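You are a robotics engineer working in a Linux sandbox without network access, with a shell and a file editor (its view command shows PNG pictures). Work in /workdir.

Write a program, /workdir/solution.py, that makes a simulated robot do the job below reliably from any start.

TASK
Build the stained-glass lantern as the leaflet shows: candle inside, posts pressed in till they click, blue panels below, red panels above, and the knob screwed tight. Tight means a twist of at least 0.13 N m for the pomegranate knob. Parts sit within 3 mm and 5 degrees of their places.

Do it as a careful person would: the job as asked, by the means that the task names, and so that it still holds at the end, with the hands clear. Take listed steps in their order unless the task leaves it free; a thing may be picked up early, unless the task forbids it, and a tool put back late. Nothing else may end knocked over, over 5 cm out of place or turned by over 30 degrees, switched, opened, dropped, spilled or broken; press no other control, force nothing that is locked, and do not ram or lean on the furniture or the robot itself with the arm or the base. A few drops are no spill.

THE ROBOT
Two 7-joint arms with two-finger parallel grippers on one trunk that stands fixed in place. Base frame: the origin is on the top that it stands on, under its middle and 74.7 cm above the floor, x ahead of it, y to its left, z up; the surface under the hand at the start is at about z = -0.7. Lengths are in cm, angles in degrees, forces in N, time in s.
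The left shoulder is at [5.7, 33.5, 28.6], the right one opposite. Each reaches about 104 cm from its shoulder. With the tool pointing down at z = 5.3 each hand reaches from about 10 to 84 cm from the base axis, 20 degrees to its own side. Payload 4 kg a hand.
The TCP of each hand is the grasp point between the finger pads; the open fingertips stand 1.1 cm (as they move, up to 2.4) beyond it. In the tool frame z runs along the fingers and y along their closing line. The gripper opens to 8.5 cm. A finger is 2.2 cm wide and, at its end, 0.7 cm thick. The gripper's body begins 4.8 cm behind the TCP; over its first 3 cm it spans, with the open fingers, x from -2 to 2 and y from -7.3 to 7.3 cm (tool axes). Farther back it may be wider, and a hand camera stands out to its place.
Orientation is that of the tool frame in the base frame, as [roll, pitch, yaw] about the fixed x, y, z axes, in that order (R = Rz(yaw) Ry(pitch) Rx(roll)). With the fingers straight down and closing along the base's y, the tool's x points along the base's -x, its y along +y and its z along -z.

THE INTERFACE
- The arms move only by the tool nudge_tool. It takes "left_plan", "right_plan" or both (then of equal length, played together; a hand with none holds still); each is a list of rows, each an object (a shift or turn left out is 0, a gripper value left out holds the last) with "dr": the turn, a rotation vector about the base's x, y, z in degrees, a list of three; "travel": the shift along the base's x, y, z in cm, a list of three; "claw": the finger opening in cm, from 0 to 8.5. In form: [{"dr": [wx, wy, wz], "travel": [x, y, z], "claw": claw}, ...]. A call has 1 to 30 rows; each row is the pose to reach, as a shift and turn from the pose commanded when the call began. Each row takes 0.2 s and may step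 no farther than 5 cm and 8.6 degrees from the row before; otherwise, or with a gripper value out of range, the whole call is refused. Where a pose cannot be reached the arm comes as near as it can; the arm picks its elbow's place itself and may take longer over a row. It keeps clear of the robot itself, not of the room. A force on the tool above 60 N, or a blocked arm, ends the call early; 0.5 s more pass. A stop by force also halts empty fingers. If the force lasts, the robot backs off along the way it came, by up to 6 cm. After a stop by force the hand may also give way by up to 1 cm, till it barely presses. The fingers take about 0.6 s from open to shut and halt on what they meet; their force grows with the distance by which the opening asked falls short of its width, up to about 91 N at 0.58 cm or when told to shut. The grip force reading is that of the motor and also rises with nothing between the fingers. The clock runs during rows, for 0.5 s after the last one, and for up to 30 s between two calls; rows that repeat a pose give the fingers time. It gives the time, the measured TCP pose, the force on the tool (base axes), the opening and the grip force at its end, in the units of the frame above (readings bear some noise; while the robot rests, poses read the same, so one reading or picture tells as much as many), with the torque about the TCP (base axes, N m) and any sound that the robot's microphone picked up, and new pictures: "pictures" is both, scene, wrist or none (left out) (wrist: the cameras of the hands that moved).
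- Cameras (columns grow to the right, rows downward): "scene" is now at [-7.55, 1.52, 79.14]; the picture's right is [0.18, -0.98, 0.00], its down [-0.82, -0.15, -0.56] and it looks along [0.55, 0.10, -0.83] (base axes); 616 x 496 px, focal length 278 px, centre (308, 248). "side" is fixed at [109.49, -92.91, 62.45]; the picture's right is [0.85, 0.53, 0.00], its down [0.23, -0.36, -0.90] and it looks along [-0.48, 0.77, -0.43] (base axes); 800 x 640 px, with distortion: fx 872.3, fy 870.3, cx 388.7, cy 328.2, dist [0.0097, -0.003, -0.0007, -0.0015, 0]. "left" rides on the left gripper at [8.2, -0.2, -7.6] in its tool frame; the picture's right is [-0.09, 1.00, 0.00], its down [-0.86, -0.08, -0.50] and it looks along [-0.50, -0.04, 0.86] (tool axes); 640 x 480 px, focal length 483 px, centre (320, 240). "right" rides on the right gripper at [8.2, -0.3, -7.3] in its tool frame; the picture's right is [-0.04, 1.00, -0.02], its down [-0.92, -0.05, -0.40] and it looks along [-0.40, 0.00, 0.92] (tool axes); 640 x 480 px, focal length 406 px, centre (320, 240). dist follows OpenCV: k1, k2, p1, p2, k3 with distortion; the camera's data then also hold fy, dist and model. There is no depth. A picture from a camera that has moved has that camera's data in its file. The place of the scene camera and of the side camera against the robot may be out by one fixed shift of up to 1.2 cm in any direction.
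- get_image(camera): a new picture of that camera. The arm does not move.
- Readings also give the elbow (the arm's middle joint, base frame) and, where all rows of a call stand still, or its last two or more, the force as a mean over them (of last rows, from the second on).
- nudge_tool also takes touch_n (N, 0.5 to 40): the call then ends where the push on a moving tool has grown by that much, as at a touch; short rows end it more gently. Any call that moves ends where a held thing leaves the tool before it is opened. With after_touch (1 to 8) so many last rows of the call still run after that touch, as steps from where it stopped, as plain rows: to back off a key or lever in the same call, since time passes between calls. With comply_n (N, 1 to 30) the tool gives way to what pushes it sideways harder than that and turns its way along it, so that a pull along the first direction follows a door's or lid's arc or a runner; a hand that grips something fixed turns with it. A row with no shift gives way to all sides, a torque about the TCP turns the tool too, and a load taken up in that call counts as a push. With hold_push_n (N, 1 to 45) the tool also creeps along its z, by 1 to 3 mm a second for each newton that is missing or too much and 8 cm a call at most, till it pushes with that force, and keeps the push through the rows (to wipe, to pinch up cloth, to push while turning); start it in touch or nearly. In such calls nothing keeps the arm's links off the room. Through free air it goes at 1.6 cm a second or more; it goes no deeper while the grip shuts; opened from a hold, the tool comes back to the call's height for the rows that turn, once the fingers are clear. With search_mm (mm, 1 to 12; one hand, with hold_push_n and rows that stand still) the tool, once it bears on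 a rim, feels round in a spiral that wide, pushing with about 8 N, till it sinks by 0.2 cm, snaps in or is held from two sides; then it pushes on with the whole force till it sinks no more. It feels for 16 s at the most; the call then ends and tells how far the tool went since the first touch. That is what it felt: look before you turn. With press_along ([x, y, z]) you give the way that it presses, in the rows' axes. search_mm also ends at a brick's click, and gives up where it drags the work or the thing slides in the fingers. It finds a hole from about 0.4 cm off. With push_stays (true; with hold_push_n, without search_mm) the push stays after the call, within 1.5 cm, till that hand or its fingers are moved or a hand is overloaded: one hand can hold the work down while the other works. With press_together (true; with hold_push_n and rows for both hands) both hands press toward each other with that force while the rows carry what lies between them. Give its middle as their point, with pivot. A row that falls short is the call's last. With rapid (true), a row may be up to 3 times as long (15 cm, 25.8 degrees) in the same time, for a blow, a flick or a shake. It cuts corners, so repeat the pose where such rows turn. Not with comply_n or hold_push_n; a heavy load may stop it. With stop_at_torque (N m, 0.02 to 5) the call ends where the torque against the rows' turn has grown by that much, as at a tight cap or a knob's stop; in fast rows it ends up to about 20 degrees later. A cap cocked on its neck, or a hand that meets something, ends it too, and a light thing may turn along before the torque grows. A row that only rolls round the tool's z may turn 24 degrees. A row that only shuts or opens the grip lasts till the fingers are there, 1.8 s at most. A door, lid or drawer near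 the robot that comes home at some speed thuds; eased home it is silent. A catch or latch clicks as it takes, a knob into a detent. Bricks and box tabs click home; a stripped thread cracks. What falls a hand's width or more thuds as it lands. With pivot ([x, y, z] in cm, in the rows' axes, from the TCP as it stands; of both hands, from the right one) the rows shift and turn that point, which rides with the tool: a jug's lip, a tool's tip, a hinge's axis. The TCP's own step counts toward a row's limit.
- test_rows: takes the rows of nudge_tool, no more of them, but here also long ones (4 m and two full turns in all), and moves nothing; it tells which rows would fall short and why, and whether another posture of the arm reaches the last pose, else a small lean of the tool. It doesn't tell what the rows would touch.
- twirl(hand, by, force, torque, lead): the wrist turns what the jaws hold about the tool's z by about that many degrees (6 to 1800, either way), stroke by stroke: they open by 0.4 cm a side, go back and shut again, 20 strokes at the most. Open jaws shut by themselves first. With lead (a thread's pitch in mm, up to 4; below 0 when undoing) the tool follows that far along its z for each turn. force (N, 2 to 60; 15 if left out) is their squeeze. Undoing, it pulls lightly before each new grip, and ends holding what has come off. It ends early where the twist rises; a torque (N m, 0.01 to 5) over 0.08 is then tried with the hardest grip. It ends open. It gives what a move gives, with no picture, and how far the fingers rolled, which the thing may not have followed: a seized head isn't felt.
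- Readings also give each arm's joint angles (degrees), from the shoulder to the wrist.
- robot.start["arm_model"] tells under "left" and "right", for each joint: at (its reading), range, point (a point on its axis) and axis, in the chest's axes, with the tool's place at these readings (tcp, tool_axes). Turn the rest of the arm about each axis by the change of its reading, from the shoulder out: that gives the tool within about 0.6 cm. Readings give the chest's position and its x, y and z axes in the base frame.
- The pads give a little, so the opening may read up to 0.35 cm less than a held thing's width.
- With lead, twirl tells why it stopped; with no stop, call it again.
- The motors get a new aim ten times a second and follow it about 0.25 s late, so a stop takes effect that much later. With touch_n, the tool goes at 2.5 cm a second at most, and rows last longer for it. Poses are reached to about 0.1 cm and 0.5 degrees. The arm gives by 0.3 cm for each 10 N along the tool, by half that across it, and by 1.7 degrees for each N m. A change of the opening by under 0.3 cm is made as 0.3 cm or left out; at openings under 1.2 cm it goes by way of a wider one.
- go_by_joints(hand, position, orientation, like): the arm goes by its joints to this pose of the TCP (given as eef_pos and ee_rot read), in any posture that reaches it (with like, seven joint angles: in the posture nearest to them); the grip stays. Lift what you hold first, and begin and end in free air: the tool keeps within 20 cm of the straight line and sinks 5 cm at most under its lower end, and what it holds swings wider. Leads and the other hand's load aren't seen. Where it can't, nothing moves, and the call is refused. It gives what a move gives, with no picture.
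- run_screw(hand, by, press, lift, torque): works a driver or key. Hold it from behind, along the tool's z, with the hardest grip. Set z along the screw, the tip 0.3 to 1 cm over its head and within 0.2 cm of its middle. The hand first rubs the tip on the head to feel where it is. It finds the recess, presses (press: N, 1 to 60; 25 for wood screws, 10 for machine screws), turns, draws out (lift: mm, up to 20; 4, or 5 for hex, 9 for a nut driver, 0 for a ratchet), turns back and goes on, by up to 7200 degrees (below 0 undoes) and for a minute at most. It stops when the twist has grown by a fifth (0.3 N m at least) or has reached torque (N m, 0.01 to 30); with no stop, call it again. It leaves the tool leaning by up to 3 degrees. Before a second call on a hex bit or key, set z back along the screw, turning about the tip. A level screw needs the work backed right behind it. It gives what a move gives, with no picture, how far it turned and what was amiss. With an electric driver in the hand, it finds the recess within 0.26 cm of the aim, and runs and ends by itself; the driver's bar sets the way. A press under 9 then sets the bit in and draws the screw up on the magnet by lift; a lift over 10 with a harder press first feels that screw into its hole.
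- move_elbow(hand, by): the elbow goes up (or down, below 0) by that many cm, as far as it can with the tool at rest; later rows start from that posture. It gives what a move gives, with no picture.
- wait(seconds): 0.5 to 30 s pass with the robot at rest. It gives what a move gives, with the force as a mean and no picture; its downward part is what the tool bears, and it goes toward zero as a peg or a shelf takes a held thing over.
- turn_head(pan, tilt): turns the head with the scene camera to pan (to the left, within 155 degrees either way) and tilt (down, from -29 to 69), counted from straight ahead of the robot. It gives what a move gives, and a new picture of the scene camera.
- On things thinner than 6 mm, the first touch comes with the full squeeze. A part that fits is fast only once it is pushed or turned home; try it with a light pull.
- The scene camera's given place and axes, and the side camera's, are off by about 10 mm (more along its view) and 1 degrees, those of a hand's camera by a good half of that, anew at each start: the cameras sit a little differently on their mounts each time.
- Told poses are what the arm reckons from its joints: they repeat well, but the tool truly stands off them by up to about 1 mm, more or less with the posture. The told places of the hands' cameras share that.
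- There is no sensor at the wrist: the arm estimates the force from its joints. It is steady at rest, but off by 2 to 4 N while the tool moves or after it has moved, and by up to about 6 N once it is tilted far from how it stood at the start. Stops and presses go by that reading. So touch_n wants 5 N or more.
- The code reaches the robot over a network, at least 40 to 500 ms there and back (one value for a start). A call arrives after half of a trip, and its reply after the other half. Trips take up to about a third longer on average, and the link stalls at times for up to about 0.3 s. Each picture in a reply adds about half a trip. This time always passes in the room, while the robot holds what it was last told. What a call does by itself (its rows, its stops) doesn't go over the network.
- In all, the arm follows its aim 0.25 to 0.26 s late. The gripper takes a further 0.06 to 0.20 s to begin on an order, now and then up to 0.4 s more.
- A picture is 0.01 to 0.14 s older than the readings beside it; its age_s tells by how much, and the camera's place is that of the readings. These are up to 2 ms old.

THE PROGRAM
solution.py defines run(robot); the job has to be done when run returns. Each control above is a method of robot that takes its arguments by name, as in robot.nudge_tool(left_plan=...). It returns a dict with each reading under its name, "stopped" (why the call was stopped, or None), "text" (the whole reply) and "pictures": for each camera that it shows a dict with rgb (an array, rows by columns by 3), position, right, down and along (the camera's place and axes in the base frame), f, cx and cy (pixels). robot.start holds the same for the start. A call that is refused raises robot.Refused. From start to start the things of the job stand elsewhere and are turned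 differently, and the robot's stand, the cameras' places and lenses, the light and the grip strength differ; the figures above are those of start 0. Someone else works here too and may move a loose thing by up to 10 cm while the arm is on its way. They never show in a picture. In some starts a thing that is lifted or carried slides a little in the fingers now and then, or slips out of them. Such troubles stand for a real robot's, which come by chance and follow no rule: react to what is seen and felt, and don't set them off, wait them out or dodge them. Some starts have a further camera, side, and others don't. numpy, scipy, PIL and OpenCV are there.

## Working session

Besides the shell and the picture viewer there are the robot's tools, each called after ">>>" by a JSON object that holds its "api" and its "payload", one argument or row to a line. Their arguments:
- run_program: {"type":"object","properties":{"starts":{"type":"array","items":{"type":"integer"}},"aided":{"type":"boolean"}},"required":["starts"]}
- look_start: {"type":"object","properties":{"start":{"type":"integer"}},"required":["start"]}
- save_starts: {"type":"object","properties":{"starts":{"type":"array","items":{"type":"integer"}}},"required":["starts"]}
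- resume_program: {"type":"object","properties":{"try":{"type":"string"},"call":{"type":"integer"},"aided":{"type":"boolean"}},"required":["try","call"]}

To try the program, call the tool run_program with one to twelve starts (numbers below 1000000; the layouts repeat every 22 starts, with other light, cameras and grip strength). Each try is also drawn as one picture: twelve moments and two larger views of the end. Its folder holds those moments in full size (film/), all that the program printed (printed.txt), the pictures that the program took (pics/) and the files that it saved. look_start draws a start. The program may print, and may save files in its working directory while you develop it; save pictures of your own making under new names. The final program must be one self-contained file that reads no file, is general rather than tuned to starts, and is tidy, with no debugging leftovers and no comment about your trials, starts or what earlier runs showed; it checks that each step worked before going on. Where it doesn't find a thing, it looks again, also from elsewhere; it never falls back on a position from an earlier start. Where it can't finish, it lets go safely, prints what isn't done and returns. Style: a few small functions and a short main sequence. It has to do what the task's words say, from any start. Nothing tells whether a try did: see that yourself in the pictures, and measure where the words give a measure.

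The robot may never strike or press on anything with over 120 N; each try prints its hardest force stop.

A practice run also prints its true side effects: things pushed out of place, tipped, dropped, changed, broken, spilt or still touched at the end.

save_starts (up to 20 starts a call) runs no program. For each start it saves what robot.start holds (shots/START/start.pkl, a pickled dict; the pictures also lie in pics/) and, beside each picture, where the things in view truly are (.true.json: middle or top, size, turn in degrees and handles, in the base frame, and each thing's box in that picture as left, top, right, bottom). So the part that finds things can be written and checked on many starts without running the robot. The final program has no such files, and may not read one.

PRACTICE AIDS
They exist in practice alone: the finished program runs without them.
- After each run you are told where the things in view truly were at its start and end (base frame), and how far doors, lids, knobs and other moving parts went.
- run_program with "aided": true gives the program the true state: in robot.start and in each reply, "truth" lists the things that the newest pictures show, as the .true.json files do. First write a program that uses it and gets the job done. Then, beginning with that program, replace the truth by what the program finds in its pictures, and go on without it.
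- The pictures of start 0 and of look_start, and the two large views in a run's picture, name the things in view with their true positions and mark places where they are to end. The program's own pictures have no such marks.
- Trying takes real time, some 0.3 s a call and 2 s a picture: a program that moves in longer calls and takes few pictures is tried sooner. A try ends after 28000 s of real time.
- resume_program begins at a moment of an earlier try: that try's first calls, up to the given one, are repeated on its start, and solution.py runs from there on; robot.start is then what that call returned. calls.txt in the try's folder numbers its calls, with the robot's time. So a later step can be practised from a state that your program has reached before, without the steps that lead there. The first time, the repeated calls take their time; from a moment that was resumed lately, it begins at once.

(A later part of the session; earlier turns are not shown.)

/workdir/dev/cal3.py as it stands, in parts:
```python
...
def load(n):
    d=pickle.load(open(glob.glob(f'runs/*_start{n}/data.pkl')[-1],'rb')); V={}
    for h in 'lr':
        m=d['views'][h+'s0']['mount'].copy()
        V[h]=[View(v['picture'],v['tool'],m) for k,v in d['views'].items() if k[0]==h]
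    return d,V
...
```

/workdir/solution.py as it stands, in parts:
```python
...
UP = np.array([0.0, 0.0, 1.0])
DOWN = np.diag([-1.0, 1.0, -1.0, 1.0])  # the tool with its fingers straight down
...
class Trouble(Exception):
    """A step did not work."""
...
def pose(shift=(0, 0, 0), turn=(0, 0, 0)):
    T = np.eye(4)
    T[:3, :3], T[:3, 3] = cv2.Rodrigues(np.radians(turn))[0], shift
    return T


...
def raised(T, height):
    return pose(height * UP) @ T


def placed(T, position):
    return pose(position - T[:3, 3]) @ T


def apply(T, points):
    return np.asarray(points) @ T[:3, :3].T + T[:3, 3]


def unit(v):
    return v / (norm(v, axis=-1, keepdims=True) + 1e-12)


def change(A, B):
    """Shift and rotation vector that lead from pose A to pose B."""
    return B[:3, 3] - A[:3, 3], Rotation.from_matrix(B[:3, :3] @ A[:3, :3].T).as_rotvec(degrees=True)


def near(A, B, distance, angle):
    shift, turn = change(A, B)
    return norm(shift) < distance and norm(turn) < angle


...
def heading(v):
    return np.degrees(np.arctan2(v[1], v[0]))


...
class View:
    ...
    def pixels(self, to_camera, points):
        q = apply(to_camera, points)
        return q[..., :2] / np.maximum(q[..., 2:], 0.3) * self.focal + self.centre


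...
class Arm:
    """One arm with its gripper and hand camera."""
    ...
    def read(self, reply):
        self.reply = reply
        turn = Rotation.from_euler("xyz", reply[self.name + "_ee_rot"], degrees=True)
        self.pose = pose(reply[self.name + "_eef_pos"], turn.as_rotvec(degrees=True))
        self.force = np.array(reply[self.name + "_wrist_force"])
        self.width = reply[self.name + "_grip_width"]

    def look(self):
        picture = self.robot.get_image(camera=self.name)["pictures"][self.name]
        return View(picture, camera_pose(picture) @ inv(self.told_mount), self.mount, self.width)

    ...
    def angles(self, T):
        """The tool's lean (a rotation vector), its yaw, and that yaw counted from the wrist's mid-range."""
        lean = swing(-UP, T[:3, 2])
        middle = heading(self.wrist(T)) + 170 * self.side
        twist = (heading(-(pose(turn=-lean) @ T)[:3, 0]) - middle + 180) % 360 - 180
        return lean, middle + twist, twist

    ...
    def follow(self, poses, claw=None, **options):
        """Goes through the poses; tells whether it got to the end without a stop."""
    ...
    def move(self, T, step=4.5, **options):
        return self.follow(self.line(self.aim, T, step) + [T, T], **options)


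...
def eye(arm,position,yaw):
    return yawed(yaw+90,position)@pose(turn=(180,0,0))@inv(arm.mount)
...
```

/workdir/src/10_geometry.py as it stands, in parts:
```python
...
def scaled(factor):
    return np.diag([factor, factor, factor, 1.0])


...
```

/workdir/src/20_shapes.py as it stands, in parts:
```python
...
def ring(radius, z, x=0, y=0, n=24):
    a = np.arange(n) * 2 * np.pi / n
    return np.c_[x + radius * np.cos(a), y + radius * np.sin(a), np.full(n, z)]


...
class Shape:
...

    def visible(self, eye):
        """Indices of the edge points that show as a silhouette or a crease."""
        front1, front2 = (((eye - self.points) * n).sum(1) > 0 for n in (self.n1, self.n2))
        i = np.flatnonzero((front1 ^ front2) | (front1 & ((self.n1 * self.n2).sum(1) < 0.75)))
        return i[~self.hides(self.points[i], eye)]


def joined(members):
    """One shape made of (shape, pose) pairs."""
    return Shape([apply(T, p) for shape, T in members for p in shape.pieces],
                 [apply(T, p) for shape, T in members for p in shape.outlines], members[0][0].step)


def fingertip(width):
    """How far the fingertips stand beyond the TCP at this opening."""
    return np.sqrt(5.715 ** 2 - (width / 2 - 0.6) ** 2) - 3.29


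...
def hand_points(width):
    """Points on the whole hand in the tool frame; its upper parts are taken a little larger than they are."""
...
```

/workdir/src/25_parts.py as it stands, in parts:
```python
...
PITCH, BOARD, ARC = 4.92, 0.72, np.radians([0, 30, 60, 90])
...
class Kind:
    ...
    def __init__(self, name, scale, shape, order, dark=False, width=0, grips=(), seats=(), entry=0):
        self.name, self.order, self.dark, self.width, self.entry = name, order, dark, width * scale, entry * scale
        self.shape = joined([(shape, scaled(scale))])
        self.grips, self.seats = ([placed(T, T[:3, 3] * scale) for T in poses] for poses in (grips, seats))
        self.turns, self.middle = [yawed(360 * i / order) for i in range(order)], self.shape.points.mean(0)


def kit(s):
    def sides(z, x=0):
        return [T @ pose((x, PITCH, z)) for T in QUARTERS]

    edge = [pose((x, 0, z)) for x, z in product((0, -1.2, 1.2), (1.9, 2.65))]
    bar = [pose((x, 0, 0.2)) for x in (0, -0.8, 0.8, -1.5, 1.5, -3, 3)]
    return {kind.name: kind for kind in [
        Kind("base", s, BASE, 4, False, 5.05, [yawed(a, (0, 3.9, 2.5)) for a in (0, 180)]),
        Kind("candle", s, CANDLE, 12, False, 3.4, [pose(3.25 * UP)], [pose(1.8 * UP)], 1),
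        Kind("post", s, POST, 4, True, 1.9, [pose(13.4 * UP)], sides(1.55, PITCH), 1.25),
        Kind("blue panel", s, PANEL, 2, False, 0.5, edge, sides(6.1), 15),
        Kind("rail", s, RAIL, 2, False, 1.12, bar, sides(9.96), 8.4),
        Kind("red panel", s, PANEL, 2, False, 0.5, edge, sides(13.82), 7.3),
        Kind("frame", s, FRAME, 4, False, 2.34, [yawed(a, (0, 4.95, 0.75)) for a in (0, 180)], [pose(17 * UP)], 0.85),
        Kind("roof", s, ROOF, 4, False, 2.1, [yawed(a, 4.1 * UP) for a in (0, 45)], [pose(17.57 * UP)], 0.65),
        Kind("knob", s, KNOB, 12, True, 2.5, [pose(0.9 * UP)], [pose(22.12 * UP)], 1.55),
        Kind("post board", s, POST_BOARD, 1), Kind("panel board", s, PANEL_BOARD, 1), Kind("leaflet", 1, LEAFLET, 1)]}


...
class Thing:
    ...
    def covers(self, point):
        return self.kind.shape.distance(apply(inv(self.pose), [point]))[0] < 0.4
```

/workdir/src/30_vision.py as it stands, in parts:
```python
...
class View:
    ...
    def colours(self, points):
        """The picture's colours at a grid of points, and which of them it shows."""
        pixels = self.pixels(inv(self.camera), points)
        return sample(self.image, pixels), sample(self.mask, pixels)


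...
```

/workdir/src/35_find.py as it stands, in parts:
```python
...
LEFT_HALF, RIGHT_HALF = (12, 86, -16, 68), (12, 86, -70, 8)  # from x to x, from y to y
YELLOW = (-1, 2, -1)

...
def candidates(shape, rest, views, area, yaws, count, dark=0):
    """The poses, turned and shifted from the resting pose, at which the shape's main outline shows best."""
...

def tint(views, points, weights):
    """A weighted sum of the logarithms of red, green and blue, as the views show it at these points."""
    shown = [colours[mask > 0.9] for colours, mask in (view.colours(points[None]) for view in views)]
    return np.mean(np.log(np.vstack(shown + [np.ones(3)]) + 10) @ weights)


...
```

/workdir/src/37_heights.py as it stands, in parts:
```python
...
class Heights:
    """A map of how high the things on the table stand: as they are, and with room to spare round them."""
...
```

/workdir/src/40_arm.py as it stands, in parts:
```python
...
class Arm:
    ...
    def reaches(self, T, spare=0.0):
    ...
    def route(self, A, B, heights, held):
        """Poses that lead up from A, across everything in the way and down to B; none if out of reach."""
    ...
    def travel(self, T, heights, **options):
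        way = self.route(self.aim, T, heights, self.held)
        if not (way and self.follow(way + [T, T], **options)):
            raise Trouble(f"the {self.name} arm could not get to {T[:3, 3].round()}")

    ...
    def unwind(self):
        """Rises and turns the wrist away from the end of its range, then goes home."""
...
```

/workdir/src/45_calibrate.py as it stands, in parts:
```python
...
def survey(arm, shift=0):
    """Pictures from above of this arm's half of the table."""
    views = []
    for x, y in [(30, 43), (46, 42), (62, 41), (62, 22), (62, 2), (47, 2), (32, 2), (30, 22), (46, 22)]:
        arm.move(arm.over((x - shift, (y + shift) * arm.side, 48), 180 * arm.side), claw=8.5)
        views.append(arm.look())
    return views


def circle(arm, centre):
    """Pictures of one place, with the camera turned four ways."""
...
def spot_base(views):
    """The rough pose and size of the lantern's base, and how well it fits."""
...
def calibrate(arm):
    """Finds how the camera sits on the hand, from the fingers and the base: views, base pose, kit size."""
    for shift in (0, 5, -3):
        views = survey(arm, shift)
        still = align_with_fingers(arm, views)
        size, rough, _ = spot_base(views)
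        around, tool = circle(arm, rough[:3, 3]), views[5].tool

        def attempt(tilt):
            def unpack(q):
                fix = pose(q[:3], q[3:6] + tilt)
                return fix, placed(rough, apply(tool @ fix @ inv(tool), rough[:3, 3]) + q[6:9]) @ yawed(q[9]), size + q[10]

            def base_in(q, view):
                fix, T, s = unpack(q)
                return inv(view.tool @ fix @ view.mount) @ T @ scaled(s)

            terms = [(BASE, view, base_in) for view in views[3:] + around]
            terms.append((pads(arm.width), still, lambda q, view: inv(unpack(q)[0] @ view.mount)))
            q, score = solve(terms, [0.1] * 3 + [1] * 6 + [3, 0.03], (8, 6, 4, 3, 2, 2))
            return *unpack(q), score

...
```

View /workdir/tmp/a.png

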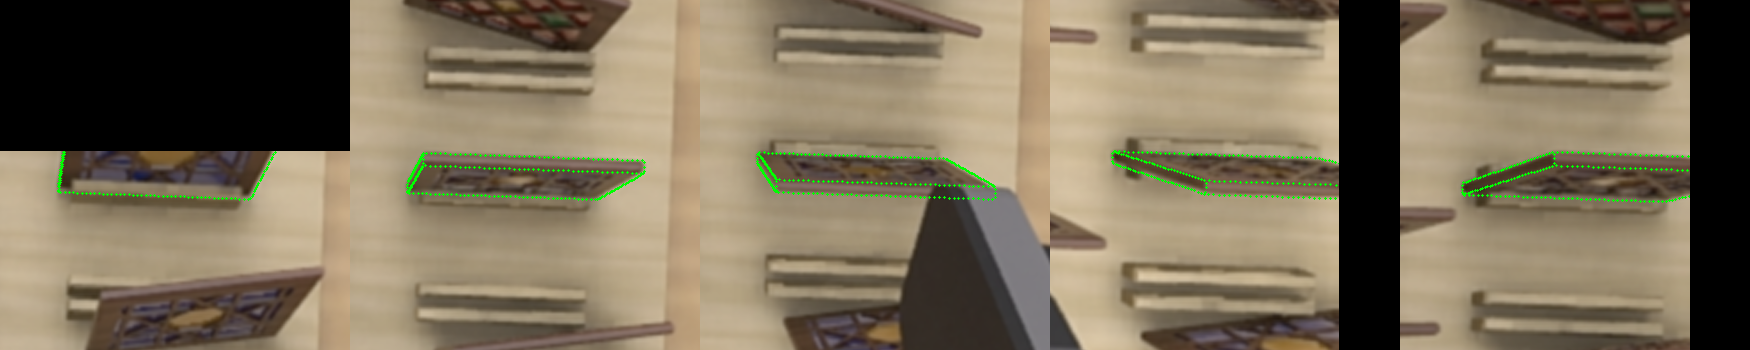

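```bash
cd /workdir && python3 - <<'E'
def sub(f,a,b):
    s=open(f).read(); assert a in s,(f,a); open(f,'w').write(s.replace(a,b))
sub('src/45_calibrate.py',"for x, y in [(30, 43), (46, 42), (62, 41), (62, 22), (62, 2), (47, 2), (32, 2), (30, 22), (46, 22)]:","for y, x in [(y, x) for y, way in ((54, 1), (37, -1), (20, 1), (3, -1)) for x in (31, 46, 61)[::way]]:")
sub('src/45_calibrate.py',"views[5].tool","views[-2].tool")
sub('src/45_calibrate.py',"views[3:] + around","views[6:] + around")
sub('src/45_calibrate.py',"= spot_base(views)","= spot_base(views[6:])")
sub('src/20_shapes.py',"    def visible(self, eye):",'''    def behind(self, others):
        """This shape as partly hidden by (shape, pose) pairs."""
        screened = copy(self)
        screened.planes = self.planes + [planes @ inv(T) for shape, T in others for planes in shape.planes]
        return screened

    def visible(self, eye):''')
s=open('src/35_find.py').read()
s=s[:s.index('def tint')]+'''def tints(views, points, weights):
    """Weighted sums of the logarithms of red, green and blue, as the views show them at these points."""
    shown = [colours[mask > 0.9] for colours, mask in (view.colours(points[None]) for view in views)]
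    return np.log(np.vstack(shown + [np.ones(3)]) + 10) @ weights


def glass_tint(panel, views):
    """How much more red than blue a panel's bluest glass is, in the two views that see most of its face."""
    glass = apply(panel, list(product(np.linspace(-3.3, 3.3, 20), [0], np.linspace(-1, 2, 8))))
    views = sorted((view for view in views if view.colours(glass[None])[1].mean() > 0.6),
                   key=lambda view: abs(unit((view.camera - panel)[:3, 3]) @ panel[:3, 1]))
    return np.percentile(tints(views[-2:], glass, RED), 8)


'''
s=s.replace("YELLOW = (-1, 2, -1)","RED, YELLOW = (1, 0, -1), (-1, 2, -1)")
open('src/35_find.py','w').write(s)
E
cat > src/50_table.py <<'E'
# ---------------------------------------------------------------- what is on the table

class Table:
    """Where the lantern, the loose parts and the fixtures are."""

    def __init__(self, base, size):
        self.kinds, self.level = kit(size), base[2, 3]
        self.base, self.loose, self.fixtures = base, [], []
        self.built = [Thing(self.kinds["base"], np.eye(4))]  # with poses in the base's frame

    def things(self):
        return [Thing(part.kind, self.base @ part.pose) for part in self.built] + self.loose + self.fixtures

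    def heights(self, without=None):
        return Heights([thing for thing in self.things() if thing is not without], self.level)

    def taken(self, kind, T):
        return any(thing.covers(apply(T, kind.middle)) for thing in self.things())

    def resting(self, kind, turn=(0, 0, 0), height=0.0):
        T = pose(turn=turn)
        return raised(T, self.level + height - apply(T, kind.shape.points)[:, 2].min())

    def wood(self, views, weights):
        return np.median(tints(views, apply(self.base, ring(3.3, 2.8, n=60)), weights))

    def refit(self, part, views, offsets=((0, 0, 0),), reaches=(5, 4, 3, 2, 2)):
        """A loose part's pose as the views show it between its neighbours, and how well it fits."""
        others = [(thing.kind.shape, inv(part.pose) @ thing.pose) for thing in self.things()
                  if thing is not part and (thing in self.fixtures or near(thing.pose, part.pose, 9, 360))]
        shape = part.kind.shape.behind(others)
        return max((fit(shape, part.pose @ pose(d), views, part.kind.doubt, reaches) for d in offsets), key=last)

    def find_fixture(self, name, views, area):
        kind = self.kinds[name]
        poses = candidates(kind.shape, self.resting(kind), views, area, np.arange(-45, 45, 1.5), 14)
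        fits = [fit(kind.shape, T, views, (1, 2, 0, 0, 0, 1), (30, 20, 12, 8, 5, 3, 2)) for T in poses]
        self.fixtures += [Thing(kind, T) for T, score in sorted(fits, key=last)[-1:] if score > 0.3]

    def find(self, name, count, views, area, turns=((0, 0, 0),)):
        """Adds to the loose parts up to count of this kind that the views show and that are not yet known."""
        kind, fits, found = self.kinds[name], [], []
        for turn, height in product(turns, (0, BOARD)):
            rest = self.resting(kind, turn, height)
            radius = norm(apply(rest, kind.shape.points)[:, :2], axis=1).max()
            yaws = np.arange(0, 360 if any(turn) and kind.order > 2 else 360 / kind.order, 17 / radius)
            for T in candidates(kind.shape, rest, views, area, yaws, 50 if name == "rail" else 2 * count + 8, kind.dark):
                if not self.taken(kind, T):
                    T, score = self.refit(Thing(kind, T), views)
                    if name == "rail":
                        tint = np.median(tints(views, apply(T, 0.5 * kind.shape.points), YELLOW))
                        score -= max(0, tint - self.wood(views, YELLOW))
                    fits.append((T, score))
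        for T, score in sorted(fits, key=last, reverse=True):
            if len(found) < count and score > 0.42 and not self.taken(kind, T):
                found.append(Thing(kind, T))
                self.loose.append(found[-1])
        return found

    def take_stock(self, left, right):
        self.find_fixture("leaflet", left[6:] + right, (5, 50, -55, 45))
        self.find_fixture("post board", left, LEFT_HALF)
        self.find_fixture("panel board", right, RIGHT_HALF)
        for name in ("post", "frame", "roof", "candle", "knob"):
            self.find(name, len(self.kinds[name].seats), left, LEFT_HALF)
        panels = self.find("blue panel", 8, right, RIGHT_HALF)
        for panel in sorted(panels, key=lambda panel: glass_tint(panel.pose, right))[4:]:
            panel.kind = self.kinds["red panel"]
        self.find("rail", 4, right, RIGHT_HALF, [(0, 0, 0), (90, 0, 0)])


E
python3 - <<'E'
def sub(f,a,b):
    s=open(f).read(); assert a in s,(f,a); open(f,'w').write(s.replace(a,b))
sub('/workdir/src/25_parts.py',"        self.shape = joined([(shape, scaled(scale))])\n","""        self.shape = joined([(shape, scaled(scale))])
        self.doubt = {"rail": (.5, .5, .5, .1, 5, 5), "frame": (.5, .5, .5, 4, 4, 4), "roof": (.5, .5, .5, 4, 4, 4),
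                      "post": (.5, .5, .02, 2, 2, 5)}.get(name, (.5, .5, .02, .1, .1, 5))
""")
E
cat > src/60_plan.py <<'E'
# ---------------------------------------------------------------- choosing a grasp

@dataclass
class Plan:
    """How to move a part: the tool's pose on it, the opening to come with, and the part's poses before and after."""
    arm: Arm
    grasp: np.ndarray
    opening: float
    start: np.ndarray
    goal: np.ndarray


def grasps(kind, leans):
    """Tool poses on a part, each with an opening and a cost."""
    reach = pose((0.55 - fingertip(kind.width)) * UP)
    for grip, lean, room in product(kind.grips, leans, (2, 0.8)):
        T = raised(grip, 0.55 * abs(np.sin(np.radians(lean)))) @ pose(turn=(0, lean, 0)) @ DOWN @ reach
        yield T, kind.width + room, abs(lean) / 12 + norm((grip - kind.grips[0])[:3, 3]) + (room < 1)


def strain(arm, T, opening, heights):
    """How awkward a tool pose is; infinite where it is out of reach or the hand would touch something."""
    points = apply(T, hand_points(round(opening, 1)))
    if not arm.reaches(T) or heights.gap(heights.close, points) < 0.03:
        return np.inf
    cramped = heights.gap(heights.roomy, points) < 0.03
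    return (arm.angles(T)[2] / 100) ** 2 + cramped + sum(not arm.reaches(raised(T, h), 1) for h in (0, 15))


def choose(arms, part, goals, heights, leans=range(-40, 41, 10)):
    """The easiest plan that takes the part to one of the goals, or None."""
    kind, plans = part.kind, []
    for arm, (grasp, opening, cost) in product(arms, grasps(kind, leans)):
        def easiest(poses):
            options = [T @ turn for T, turn in product(poses, kind.turns)]
            return min(((T, strain(arm, T @ grasp, opening, heights)) for T in options), key=last)

        start, pick_cost = easiest([part.pose])
        if pick_cost < np.inf:
            goal, place_cost = easiest(goals)
            plans.append((Plan(arm, grasp, opening, start, goal), cost + pick_cost + place_cost + 2 * arms.index(arm)))
    for plan, cost in sorted(plans, key=last):
        ends = plan.start @ plan.grasp, raised(plan.goal @ plan.grasp, kind.entry + HOVER)
        if cost < np.inf and plan.arm.route(*ends, heights, Thing(kind, inv(plan.grasp))):
            return plan


E
cat > src/70_job.py <<'E'
# ---------------------------------------------------------------- the job

HOVER = 1.5
NUDGES = [(0, 0, 0), (0.3, 0, 0), (-0.3, 0, 0), (0, 0.3, 0), (0, -0.3, 0)]


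class Builder:
    def __init__(self, robot):
        self.robot, self.arms = robot, [Arm(robot, "left"), Arm(robot, "right")]

    def look_round(self):
        for arm in self.arms:
            arm.unwind()
        views, bases, sizes = zip(*map(calibrate, self.arms))
        self.table = Table(placed(bases[0], np.mean(bases, 0)[:3, 3]), np.mean(sizes))
        self.table.take_stock(*views)

    def nearest_first(self, T):
        return sorted(self.arms, key=lambda arm: norm(T[:3, 3] - arm.shoulder))

    def use(self, arm):
        """Sends the other arm home."""
        for other in self.arms:
            if other is not arm and not near(other.aim, other.home, 1, 5):
                other.travel(other.home, self.table.heights())
        return arm

    def inspect(self, part, plan, heights):
        """Looks at a part from close by; tells whether it is still there."""
        arm, T, views = self.use(plan.arm), plan.start @ plan.grasp, []
        aside = min((raised(T, h) @ pose((0, y, 0)) for h, y in product((11, 8), (5, -5, 0))),
                    key=lambda A: strain(arm, A, 8.5, heights) == np.inf)
        for A in (aside, raised(T, 7)):
            arm.travel(A, self.table.heights(), claw=8.5)
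            views.append(arm.look())
        T, score = self.table.refit(part, views, NUDGES, (8, 6, 4, 3, 2, 2))
        if score > 0.3:
            part.pose = T
        return score > 0.3

    def pick(self, part, goals, **limits):
        heights = self.table.heights(part)
        plan = choose(self.nearest_first(part.pose), part, goals, heights, **limits)
        if not plan or not self.inspect(part, plan, heights):
            raise Trouble(f"the {part.kind.name} could not be taken")
        plan = choose([plan.arm], part, goals, heights, **limits)
        arm, T = plan.arm, plan.start @ plan.grasp
        arm.travel(raised(T, 4.5), self.table.heights(), claw=plan.opening)
        if not arm.move(T, 0.5, touch_n=7):
            raise Trouble("touched")
        arm.grip(0 if part.kind.name == "post" else part.kind.width - 0.4)
        if abs(arm.width - part.kind.width) > 0.35:
            raise Trouble("missed")
        shift, turn = change(plan.grasp, inv(plan.start) @ arm.pose)
        closing = plan.grasp[:3, 1]
        grasp = placed(pose(turn=closing * (turn @ closing)) @ plan.grasp, plan.grasp[:3, 3] + shift - closing * (shift @ closing))
        arm.held = Thing(part.kind, inv(grasp))
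        self.table.loose.remove(part)
        arm.move(raised(T, 2.5), 0.9)
        return plan

    def sight(self, arm):
        """Sees how the part sits in the hand and where the lantern stands."""
        view, held, table = arm.look(), arm.held, self.table
        T, score = fit(joined([(held.kind.shape, held.pose)]), view.tool, [view], (.01, .003, .01, .05, .1, .05))
        held.pose = inv(view.tool) @ T @ held.pose
        lantern = joined([(part.kind.shape, part.pose) for part in table.built])
        lantern = lantern.behind([(held.kind.shape, inv(table.base) @ view.tool @ held.pose)])
        table.base, score = max((fit(lantern, table.base @ pose(d), [view], (.5, .5, 0, 0, 0, 2)) for d in NUDGES), key=last)

    def insert(self, plan):
        arm, kind, seat = plan.arm, plan.arm.held.kind, inv(self.table.base) @ plan.goal

        def above(height):
            return raised(self.table.base @ seat @ inv(arm.held.pose), height)

        arm.travel(above(kind.entry + HOVER), self.table.heights())
        for attempt in range(3):
            self.sight(arm)
            arm.move(above(kind.entry + 0.5))
            levels = [kind.entry + 0.5]
            while levels[-1] > -0.5:
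                levels.append(levels[-1] - (0.5 if 1 < levels[-1] < kind.entry - 1.5 else 0.2))
            arm.follow([above(h) for h in levels], touch_n=6)
            if (arm.pose - above(0))[2, 3] < 0.4:
                break
            arm.move(above(kind.entry + HOVER), 1)
        else:
            raise Trouble(f"the {kind.name} would not go in")
        arm.grip(plan.opening)
        arm.held = None
        self.table.built.append(Thing(kind, seat))
        arm.move(raised(arm.aim, max(5, kind.entry - 4)), 2)
        arm.look()

    def install(self, name):
        table, kind = self.table, self.table.kinds[name]
        seats = [table.base @ T for T in kind.seats if not any(near(T, part.pose, 0.5, 360) for part in table.built)]
        parts = [part for part in table.loose if part.kind is kind]
        for part in parts:
            arms = self.nearest_first(part.pose)
            goal = max(seats, key=lambda T: norm(T[:3, 3] - arms[0].shoulder))
            if choose(arms, part, [goal], table.heights(part)):
                return self.insert(self.pick(part, [goal]))
        raise Trouble(f"no way to fit a {name}")


def run(robot):
    builder = Builder(robot)
    try:
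        builder.look_round()
        for name in ("candle", "post", "blue panel", "rail", "red panel", "frame", "roof"):
            for _ in builder.table.kinds[name].seats:
                builder.install(name)
    except Trouble as trouble:
        print("Not done:", trouble)
E
cat > dev/hooks.py <<'E'


# ================= development hooks (not part of the final program)
import pickle, time, os, traceback
np.set_printoptions(precision=2,suppress=True,linewidth=200)
_LOG=open('log.txt','w'); _T0=time.time(); _N=[0]
def log(*a): print('%3d %4.0f'%(_N[0],time.time()-_T0),*a,file=_LOG,flush=True)
def show(T): return '[%.2f %.2f %.2f] y%.1f t%.1f'%(*T[:3,3],heading(T[:3,0]),np.degrees(np.arccos(np.clip(abs(T[2,2]),-1,1))))
def dshow(A,B): s,t=change(A,B); return 'd%s r%s'%(s,t.round(1))
class _Robot:
    def __init__(s,r): s.r=r; s.start=r.start; s.Refused=r.Refused
    def __getattr__(s,k):
        def f(**kw):
            try: out=getattr(s.r,k)(**kw)
            except s.r.Refused as e: log('REFUSED',k,e); raise
            _N[0]+=1
            if k=='get_image':
                p=out['pictures'][kw['camera']]; cv2.imwrite('v%03d.jpg'%_N[0],p['rgb'][:,:,::-1],[1,96]); s.truth=out.get('truth')
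            else:
                h=kw.get('hand') or ('left' if 'left_plan' in kw else 'right'); o={a:b for a,b in kw.items() if 'plan' not in a}
                if o or out['stopped'] or out.get('heard') or 'reach' in out['text'] or len(kw.get(h+'_plan',[]))==2:
                    extra=[l for l in out['text'].split('\n') if not l.startswith(('left_','right_','chest','head ','time_s'))]
                    log('   ',h[0],k if k!='nudge_tool' else '',o,out[h+'_eef_pos'],'F',out[h+'_wrist_force'],'w',out[h+'_grip_width'],out[h+'_gripper_force'],' / '.join(extra)[:330])
            return out
        return f
_look=Arm.look
def _l(self):
    v=_look(self); v.n=_N[0]; pickle.dump(dict(tool=v.tool,mount=v.mount,focal=v.focal,centre=v.centre,width=self.width,truth=self.robot.truth),open('v%03d.pkl'%v.n,'wb')); return v
Arm.look=_l
def overlay(view,items,tag):
    z=2; im=cv2.resize((255*(view.image[:,:,::-1].clip(0,255)/255)**.7).astype('u1'),None,fx=z,fy=z,interpolation=cv2.INTER_CUBIC)
    for (shape,T),col in zip(items,[(0,255,0),(255,255,0),(0,0,255)]*9):
        M=inv(view.camera)@T
        for u in view.pixels(M,shape.points[shape.visible(inv(M)[:3,3])]):
            if abs(u).max()<1e4: cv2.circle(im,tuple(np.round((u+.5)*z-.5).astype(int)),1,col,-1)
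    cv2.imwrite('o%03d_%s.jpg'%(view.n,tag.replace(' ','')),im)
_FITS=[]; _fit=fit
def fit(shape,T,views,*a,**k):
    r=_fit(shape,T,views,*a,**k); _FITS.append((shape,T,views,*r)); del _FITS[:-200]; return r
def report(tag):
    groups={}
    for f in _FITS: groups.setdefault(id(f[0]),[]).append(f)
    per={}
    for g in groups.values():
        b=max(g,key=last); log('  fit',tag,'%.2f'%b[4],dshow(np.eye(4),inv(g[0][1])@b[3]),np.array(sorted(x[4] for x in g)[-2:-5:-1]) if len(g)>1 else '')
        for v in b[2]: per.setdefault(v,[]).append((b[0],b[3]))
    for v,items in per.items(): overlay(v,items,tag)
    _FITS.clear()
def wrap(cls,name,before=None,after=None):
    if not hasattr(cls,name): return
    f=getattr(cls,name)
    def g(*a,**k):
        if before: before(*a,**k)
        try: r=f(*a,**k)
        except Trouble as e:
            log('  TROUBLE in',name,e)
            if after and 0<len(_FITS)<150: report(name)
            raise
        if after: after(r,*a,**k)
        return r
    setattr(cls,name,g)
for _n in ('inspect','sight','check_seat','check_hold'): wrap(Builder,_n,lambda *a,**k:_FITS.clear(),lambda r,*a,_n=_n,**k:report(_n))
wrap(Builder,'pick',None,lambda p,b,*a,**k:isinstance(p,Plan) and log('  plan',p.arm.name,'grasp',show(p.grasp),'open %.1f'%p.opening,'from',show(p.start),'to',show(p.goal)))
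def state(b):
    t=b.table; P=lambda L:[(x.kind.name,x.pose) for x in L]
    return dict(base=t.base,size=t.kinds['post'].width/1.9,level=t.level,built=P(t.built),loose=P(t.loose),fixtures=P(t.fixtures),n=_N[0],
        arms=[{k:v for k,v in vars(a).items() if k not in ('robot','reply','held')} for a in b.arms])
def _inst(b,name,*a): pickle.dump(state(b),open('s%03d.pkl'%_N[0],'wb')); log('INSTALL',name)
wrap(Builder,'install',_inst)
wrap(Builder,'look_round',None,lambda r,b:log('stock',len(b.table.loose),len(b.table.fixtures),'base',show(b.table.base),'size %.3f'%state(b)['size']))
def restore(b,robot,s):
    b.robot=robot; b.arms=[]
    for d in s['arms']:
        a=Arm.__new__(Arm); vars(a).update(d); a.robot=robot; a.held=None; a.read(robot.start); b.arms.append(a)
    t=b.table=Table(s['base'],s['size']); t.level=s['level']
    for k in ('built','loose','fixtures'): setattr(t,k,[Thing(t.kinds[n],T) for n,T in s[k]])
    _N[0]=s['n']
_run=run
def run(robot):
    cv2.setNumThreads(1)
    robot=_Robot(robot)
    try:
        if 'RESUME' in globals():
            b=Builder.__new__(Builder); s=pickle.load(open(RESUME,'rb'))
            if 'left_eef_pos' not in robot.start: robot.start=robot.r.wait(seconds=.5); s['n']+=1
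            restore(b,robot,s); resumed(b)
        else: _run(robot)
    except Exception: print(traceback.format_exc()[-900:])
    print('calls',_N[0],'wall %.0f'%(time.time()-_T0))
E
cat src/[0-9]*.py dev/hooks.py > solution.py && cat > dev/plan0.py <<'E'
exec(open('dev/env.py').read())
def setup(n):
    class Rb: start=pickle.load(open(f'runs/009_start{n}/data.pkl','rb'))['start']
    b=Builder(Rb); B,s,loose,fix=pickle.load(open(f'tmp/stock{n}.pkl','rb')); t=b.table=Table(B,s)
    t.loose=[Thing(t.kinds[k],T) for k,T in loose]; t.fixtures=[Thing(t.kinds[k],T) for k,T in fix]; return b,t
if __name__=='__main__':
    b,t=setup(24)
    for p in t.loose:
        t0=time.time(); arms=b.nearest_first(p.pose); g=max((t.base@T for T in p.kind.seats),key=lambda T:norm(T[:3,3]-arms[0].shoulder))
        pl=choose(arms,p,[g],t.heights(p)); print(p.kind.name,show(p.pose),pl and (pl.arm.name,show(pl.grasp),round(pl.opening,1)),'%.1f'%(time.time()-t0))
E
python3 dev/plan0.py
```

```text
post [45.48 26.20 1.20] yaw 12.5 tilt 0.0 ('left', '[0.32 0.00 15.33] yaw 180.0 tilt 170.0', np.float64(3.9)) 0.2
post [46.93 19.75 1.18] yaw 12.5 tilt 0.1 ('left', '[0.32 0.00 15.33] yaw 180.0 tilt 170.0', np.float64(3.9)) 0.1
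post [44.03 32.63 1.13] yaw 97.8 tilt 0.1 ('left', '[0.32 0.00 15.33] yaw 180.0 tilt 170.0', np.float64(3.9)) 0.1
post [42.60 39.12 1.15] yaw 11.4 tilt 0.1 ('left', '[0.32 0.00 15.33] yaw 180.0 tilt 170.0', np.float64(3.9)) 0.1
frame [56.02 24.67 0.80] yaw 16.3 tilt 0.2 ('left', '[0.00 4.95 2.60] yaw -0.0 tilt 180.0', np.float64(4.3)) 0.2
roof [55.81 39.80 0.95] yaw 79.3 tilt 0.5 ('left', '[0.00 0.00 5.96] yaw -135.0 tilt 180.0', np.float64(4.1)) 0.2
candle [35.08 21.06 0.78] yaw 18.9 tilt 0.5 ('left', '[0.00 0.00 5.02] yaw 180.0 tilt 180.0', np.float64(5.4)) 0.4
knob [32.22 37.77 0.99] yaw 27.4 tilt 3.2 ('left', '[0.00 0.00 2.74] yaw 180.0 tilt 180.0', np.float64(4.5)) 0.3
red panel [56.86 -18.16 4.23] yaw 78.8 tilt 0.4 ('right', '[0.00 0.00 3.76] yaw 180.0 tilt 180.0', np.float64(2.5)) 0.4
red panel [61.83 -17.80 4.18] yaw 74.5 tilt 0.9 ('right', '[0.00 0.00 3.76] yaw 180.0 tilt 180.0', np.float64(2.5)) 0.3
red panel [46.19 -29.11 3.96] yaw 85.5 tilt 1.2 ('right', '[0.00 0.00 3.76] yaw 180.0 tilt 180.0', np.float64(2.5)) 0.3
red panel [50.80 -18.07 4.22] yaw 97.0 tilt 0.2 ('right', '[0.00 0.00 3.76] yaw 180.0 tilt 180.0', np.float64(2.5)) 0.3
blue panel [54.44 -29.74 3.99] yaw 88.4 tilt 0.6 ('right', '[1.20 0.00 3.76] yaw 180.0 tilt 180.0', np.float64(1.3)) 0.1
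blue panel [46.68 -17.89 4.04] yaw 93.6 tilt 0.1 ('right', '[0.00 0.00 3.76] yaw 180.0 tilt 180.0', np.float64(2.5)) 0.4
blue panel [65.62 -29.51 3.87] yaw 83.1 tilt 0.9 ('right', '[0.00 0.00 3.76] yaw 180.0 tilt 180.0', np.float64(2.5)) 0.2
blue panel [57.08 -32.12 4.22] yaw 93.3 tilt 0.1 ('right', '[0.00 0.00 3.76] yaw 180.0 tilt 180.0', np.float64(1.3)) 0.2
rail [22.76 -32.30 0.50] yaw 175.6 tilt 0.2 ('left', '[0.00 0.00 2.07] yaw 180.0 tilt 180.0', np.float64(3.1)) 0.1
rail [40.14 -33.07 1.36] yaw 118.5 tilt 2.2 ('right', '[1.50 0.00 2.07] yaw 180.0 tilt 180.0', np.float64(1.9)) 0.1
rail [40.22 -38.14 1.30] yaw 104.3 tilt 0.7 ('right', '[-0.80 0.00 2.07] yaw 180.0 tilt 180.0', np.float64(3.1)) 0.2
rail [34.46 -21.31 0.96] yaw 47.4 tilt 6.9 ('right', '[0.00 0.00 2.07] yaw 180.0 tilt 180.0', np.float64(3.1)) 0.3
```

```bash
cd /workdir && ls -la . src dev runs | head -100 && wc -l src/*.py dev/hooks.py
```

```text
.:
total 88
drwxr-xr-x  9 agent agent  4096 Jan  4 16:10 .
drwxr-xr-x 22 root  root   4096 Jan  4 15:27 ..
drwxr-xr-x  2 agent agent  4096 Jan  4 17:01 dev
drwxr-xr-x  2 agent agent  4096 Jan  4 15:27 pics
drwxr-xr-x 21 agent agent  4096 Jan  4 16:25 runs
drwxr-xr-x 26 agent agent  4096 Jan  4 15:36 shots
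-rw-r--r--  1 agent agent 46026 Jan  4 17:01 solution.py
drwxr-xr-x  2 agent agent  4096 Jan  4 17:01 src
drwxr-xr-x  3 agent agent  4096 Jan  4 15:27 start0
drwxr-xr-x  2 agent agent  4096 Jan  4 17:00 tmp
-rw-r--r--  1 agent agent   556 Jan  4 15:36 tools_montage.py

dev:
total 120
drwxr-xr-x 2 agent agent 4096 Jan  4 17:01 .
drwxr-xr-x 9 agent agent 4096 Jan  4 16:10 ..
-rw-r--r-- 1 agent agent  701 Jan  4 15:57 cal0.py
-rw-r--r-- 1 agent agent 1752 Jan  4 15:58 cal1.py
-rw-r--r-- 1 agent agent 1682 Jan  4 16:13 cal2.py
-rw-r--r-- 1 agent agent 1005 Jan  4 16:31 cal3.py
-rw-r--r-- 1 agent agent 1613 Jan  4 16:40 cal4.py
-rw-r--r-- 1 agent agent 1383 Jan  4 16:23 collect.py
-rw-r--r-- 1 agent agent  407 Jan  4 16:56 det0.py
-rw-r--r-- 1 agent agent 2053 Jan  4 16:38 det1.py
-rw-r--r-- 1 agent agent 1465 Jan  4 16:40 det2.py
-rw-r--r-- 1 agent agent  778 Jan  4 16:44 det3.py
-rw-r--r-- 1 agent agent  935 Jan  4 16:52 det4.py
-rw-r--r-- 1 agent agent  915 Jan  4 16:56 det5.py
-rw-r--r-- 1 agent agent 1407 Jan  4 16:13 env.py
-rw-r--r-- 1 agent agent 1144 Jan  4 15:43 ex1.py
-rw-r--r-- 1 agent agent 1359 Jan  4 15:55 ex2.py
-rw-r--r-- 1 agent agent 1784 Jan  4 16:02 ex3.py
-rw-r--r-- 1 agent agent 1439 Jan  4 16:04 ex4.py
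-rw-r--r-- 1 agent agent 1147 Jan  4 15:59 fing0.py
-rw-r--r-- 1 agent agent  800 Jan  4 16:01 geo0.py
-rw-r--r-- 1 agent agent 1124 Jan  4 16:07 geo1.py
-rw-r--r-- 1 agent agent 4948 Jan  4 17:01 hooks.py
-rw-r--r-- 1 agent agent 1882 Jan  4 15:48 layouts.py
-rw-r--r-- 1 agent agent 2029 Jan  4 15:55 lib0.py
-rw-r--r-- 1 agent agent 1574 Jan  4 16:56 models_old.py
-rw-r--r-- 1 agent agent  699 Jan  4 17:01 plan0.py
-rw-r--r-- 1 agent agent 5854 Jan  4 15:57 vis0.py

runs:
total 84
drwxr-xr-x 21 agent agent 4096 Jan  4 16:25 .
drwxr-xr-x  9 agent agent 4096 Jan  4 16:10 ..
drwxr-xr-x  4 agent agent 4096 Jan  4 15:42 003_start0
drwxr-xr-x  4 agent agent 4096 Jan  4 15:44 004_start0
drwxr-xr-x  4 agent agent 4096 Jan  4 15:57 005_start0
drwxr-xr-x  4 agent agent 4096 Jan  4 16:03 006_start0
drwxr-xr-x  4 agent agent 4096 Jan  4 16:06 007_start0
drwxr-xr-x  4 agent agent 4096 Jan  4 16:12 008_start1
drwxr-xr-x  4 agent agent 4096 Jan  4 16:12 008_start14
drwxr-xr-x  4 agent agent 4096 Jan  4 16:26 009_start23
drwxr-xr-x  4 agent agent 4096 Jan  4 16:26 009_start24
drwxr-xr-x  4 agent agent 4096 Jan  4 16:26 009_start27
drwxr-xr-x  4 agent agent 4096 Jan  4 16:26 009_start28
drwxr-xr-x  4 agent agent 4096 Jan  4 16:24 009_start30
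drwxr-xr-x  4 agent agent 4096 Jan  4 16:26 009_start32
drwxr-xr-x  4 agent agent 4096 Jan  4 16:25 009_start35
drwxr-xr-x  4 agent agent 4096 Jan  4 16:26 009_start36
drwxr-xr-x  4 agent agent 4096 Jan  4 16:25 009_start38
drwxr-xr-x  4 agent agent 4096 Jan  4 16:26 009_start39
drwxr-xr-x  4 agent agent 4096 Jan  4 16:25 009_start41
drwxr-xr-x  4 agent agent 4096 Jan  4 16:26 009_start43

src:
total 72
drwxr-xr-x 2 agent agent 4096 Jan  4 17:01 .
drwxr-xr-x 9 agent agent 4096 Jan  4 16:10 ..
-rw-r--r-- 1 agent agent 2048 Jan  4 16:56 10_geometry.py
-rw-r--r-- 1 agent agent 5352 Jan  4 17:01 20_shapes.py
-rw-r--r-- 1 agent agent 4287 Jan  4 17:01 25_parts.py
-rw-r--r-- 1 agent agent 4861 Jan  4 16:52 30_vision.py
-rw-r--r-- 1 agent agent 3247 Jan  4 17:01 35_find.py
-rw-r--r-- 1 agent agent  995 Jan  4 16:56 37_heights.py
-rw-r--r-- 1 agent agent 5535 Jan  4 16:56 40_arm.py
-rw-r--r-- 1 agent agent 3373 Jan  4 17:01 45_calibrate.py
-rw-r--r-- 1 agent agent 3930 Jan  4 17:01 50_table.py
-rw-r--r-- 1 agent agent 2155 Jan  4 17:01 60_plan.py
-rw-r--r-- 1 agent agent 5295 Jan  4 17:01 70_job.py
   78 src/10_geometry.py
  114 src/20_shapes.py
   70 src/25_parts.py
  100 src/30_vision.py
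   59 src/35_find.py
   23 src/37_heights.py
  105 src/40_arm.py
   76 src/45_calibrate.py
   71 src/50_table.py
   47 src/60_plan.py
  116 src/70_job.py
   89 dev/hooks.py
  948 total
```

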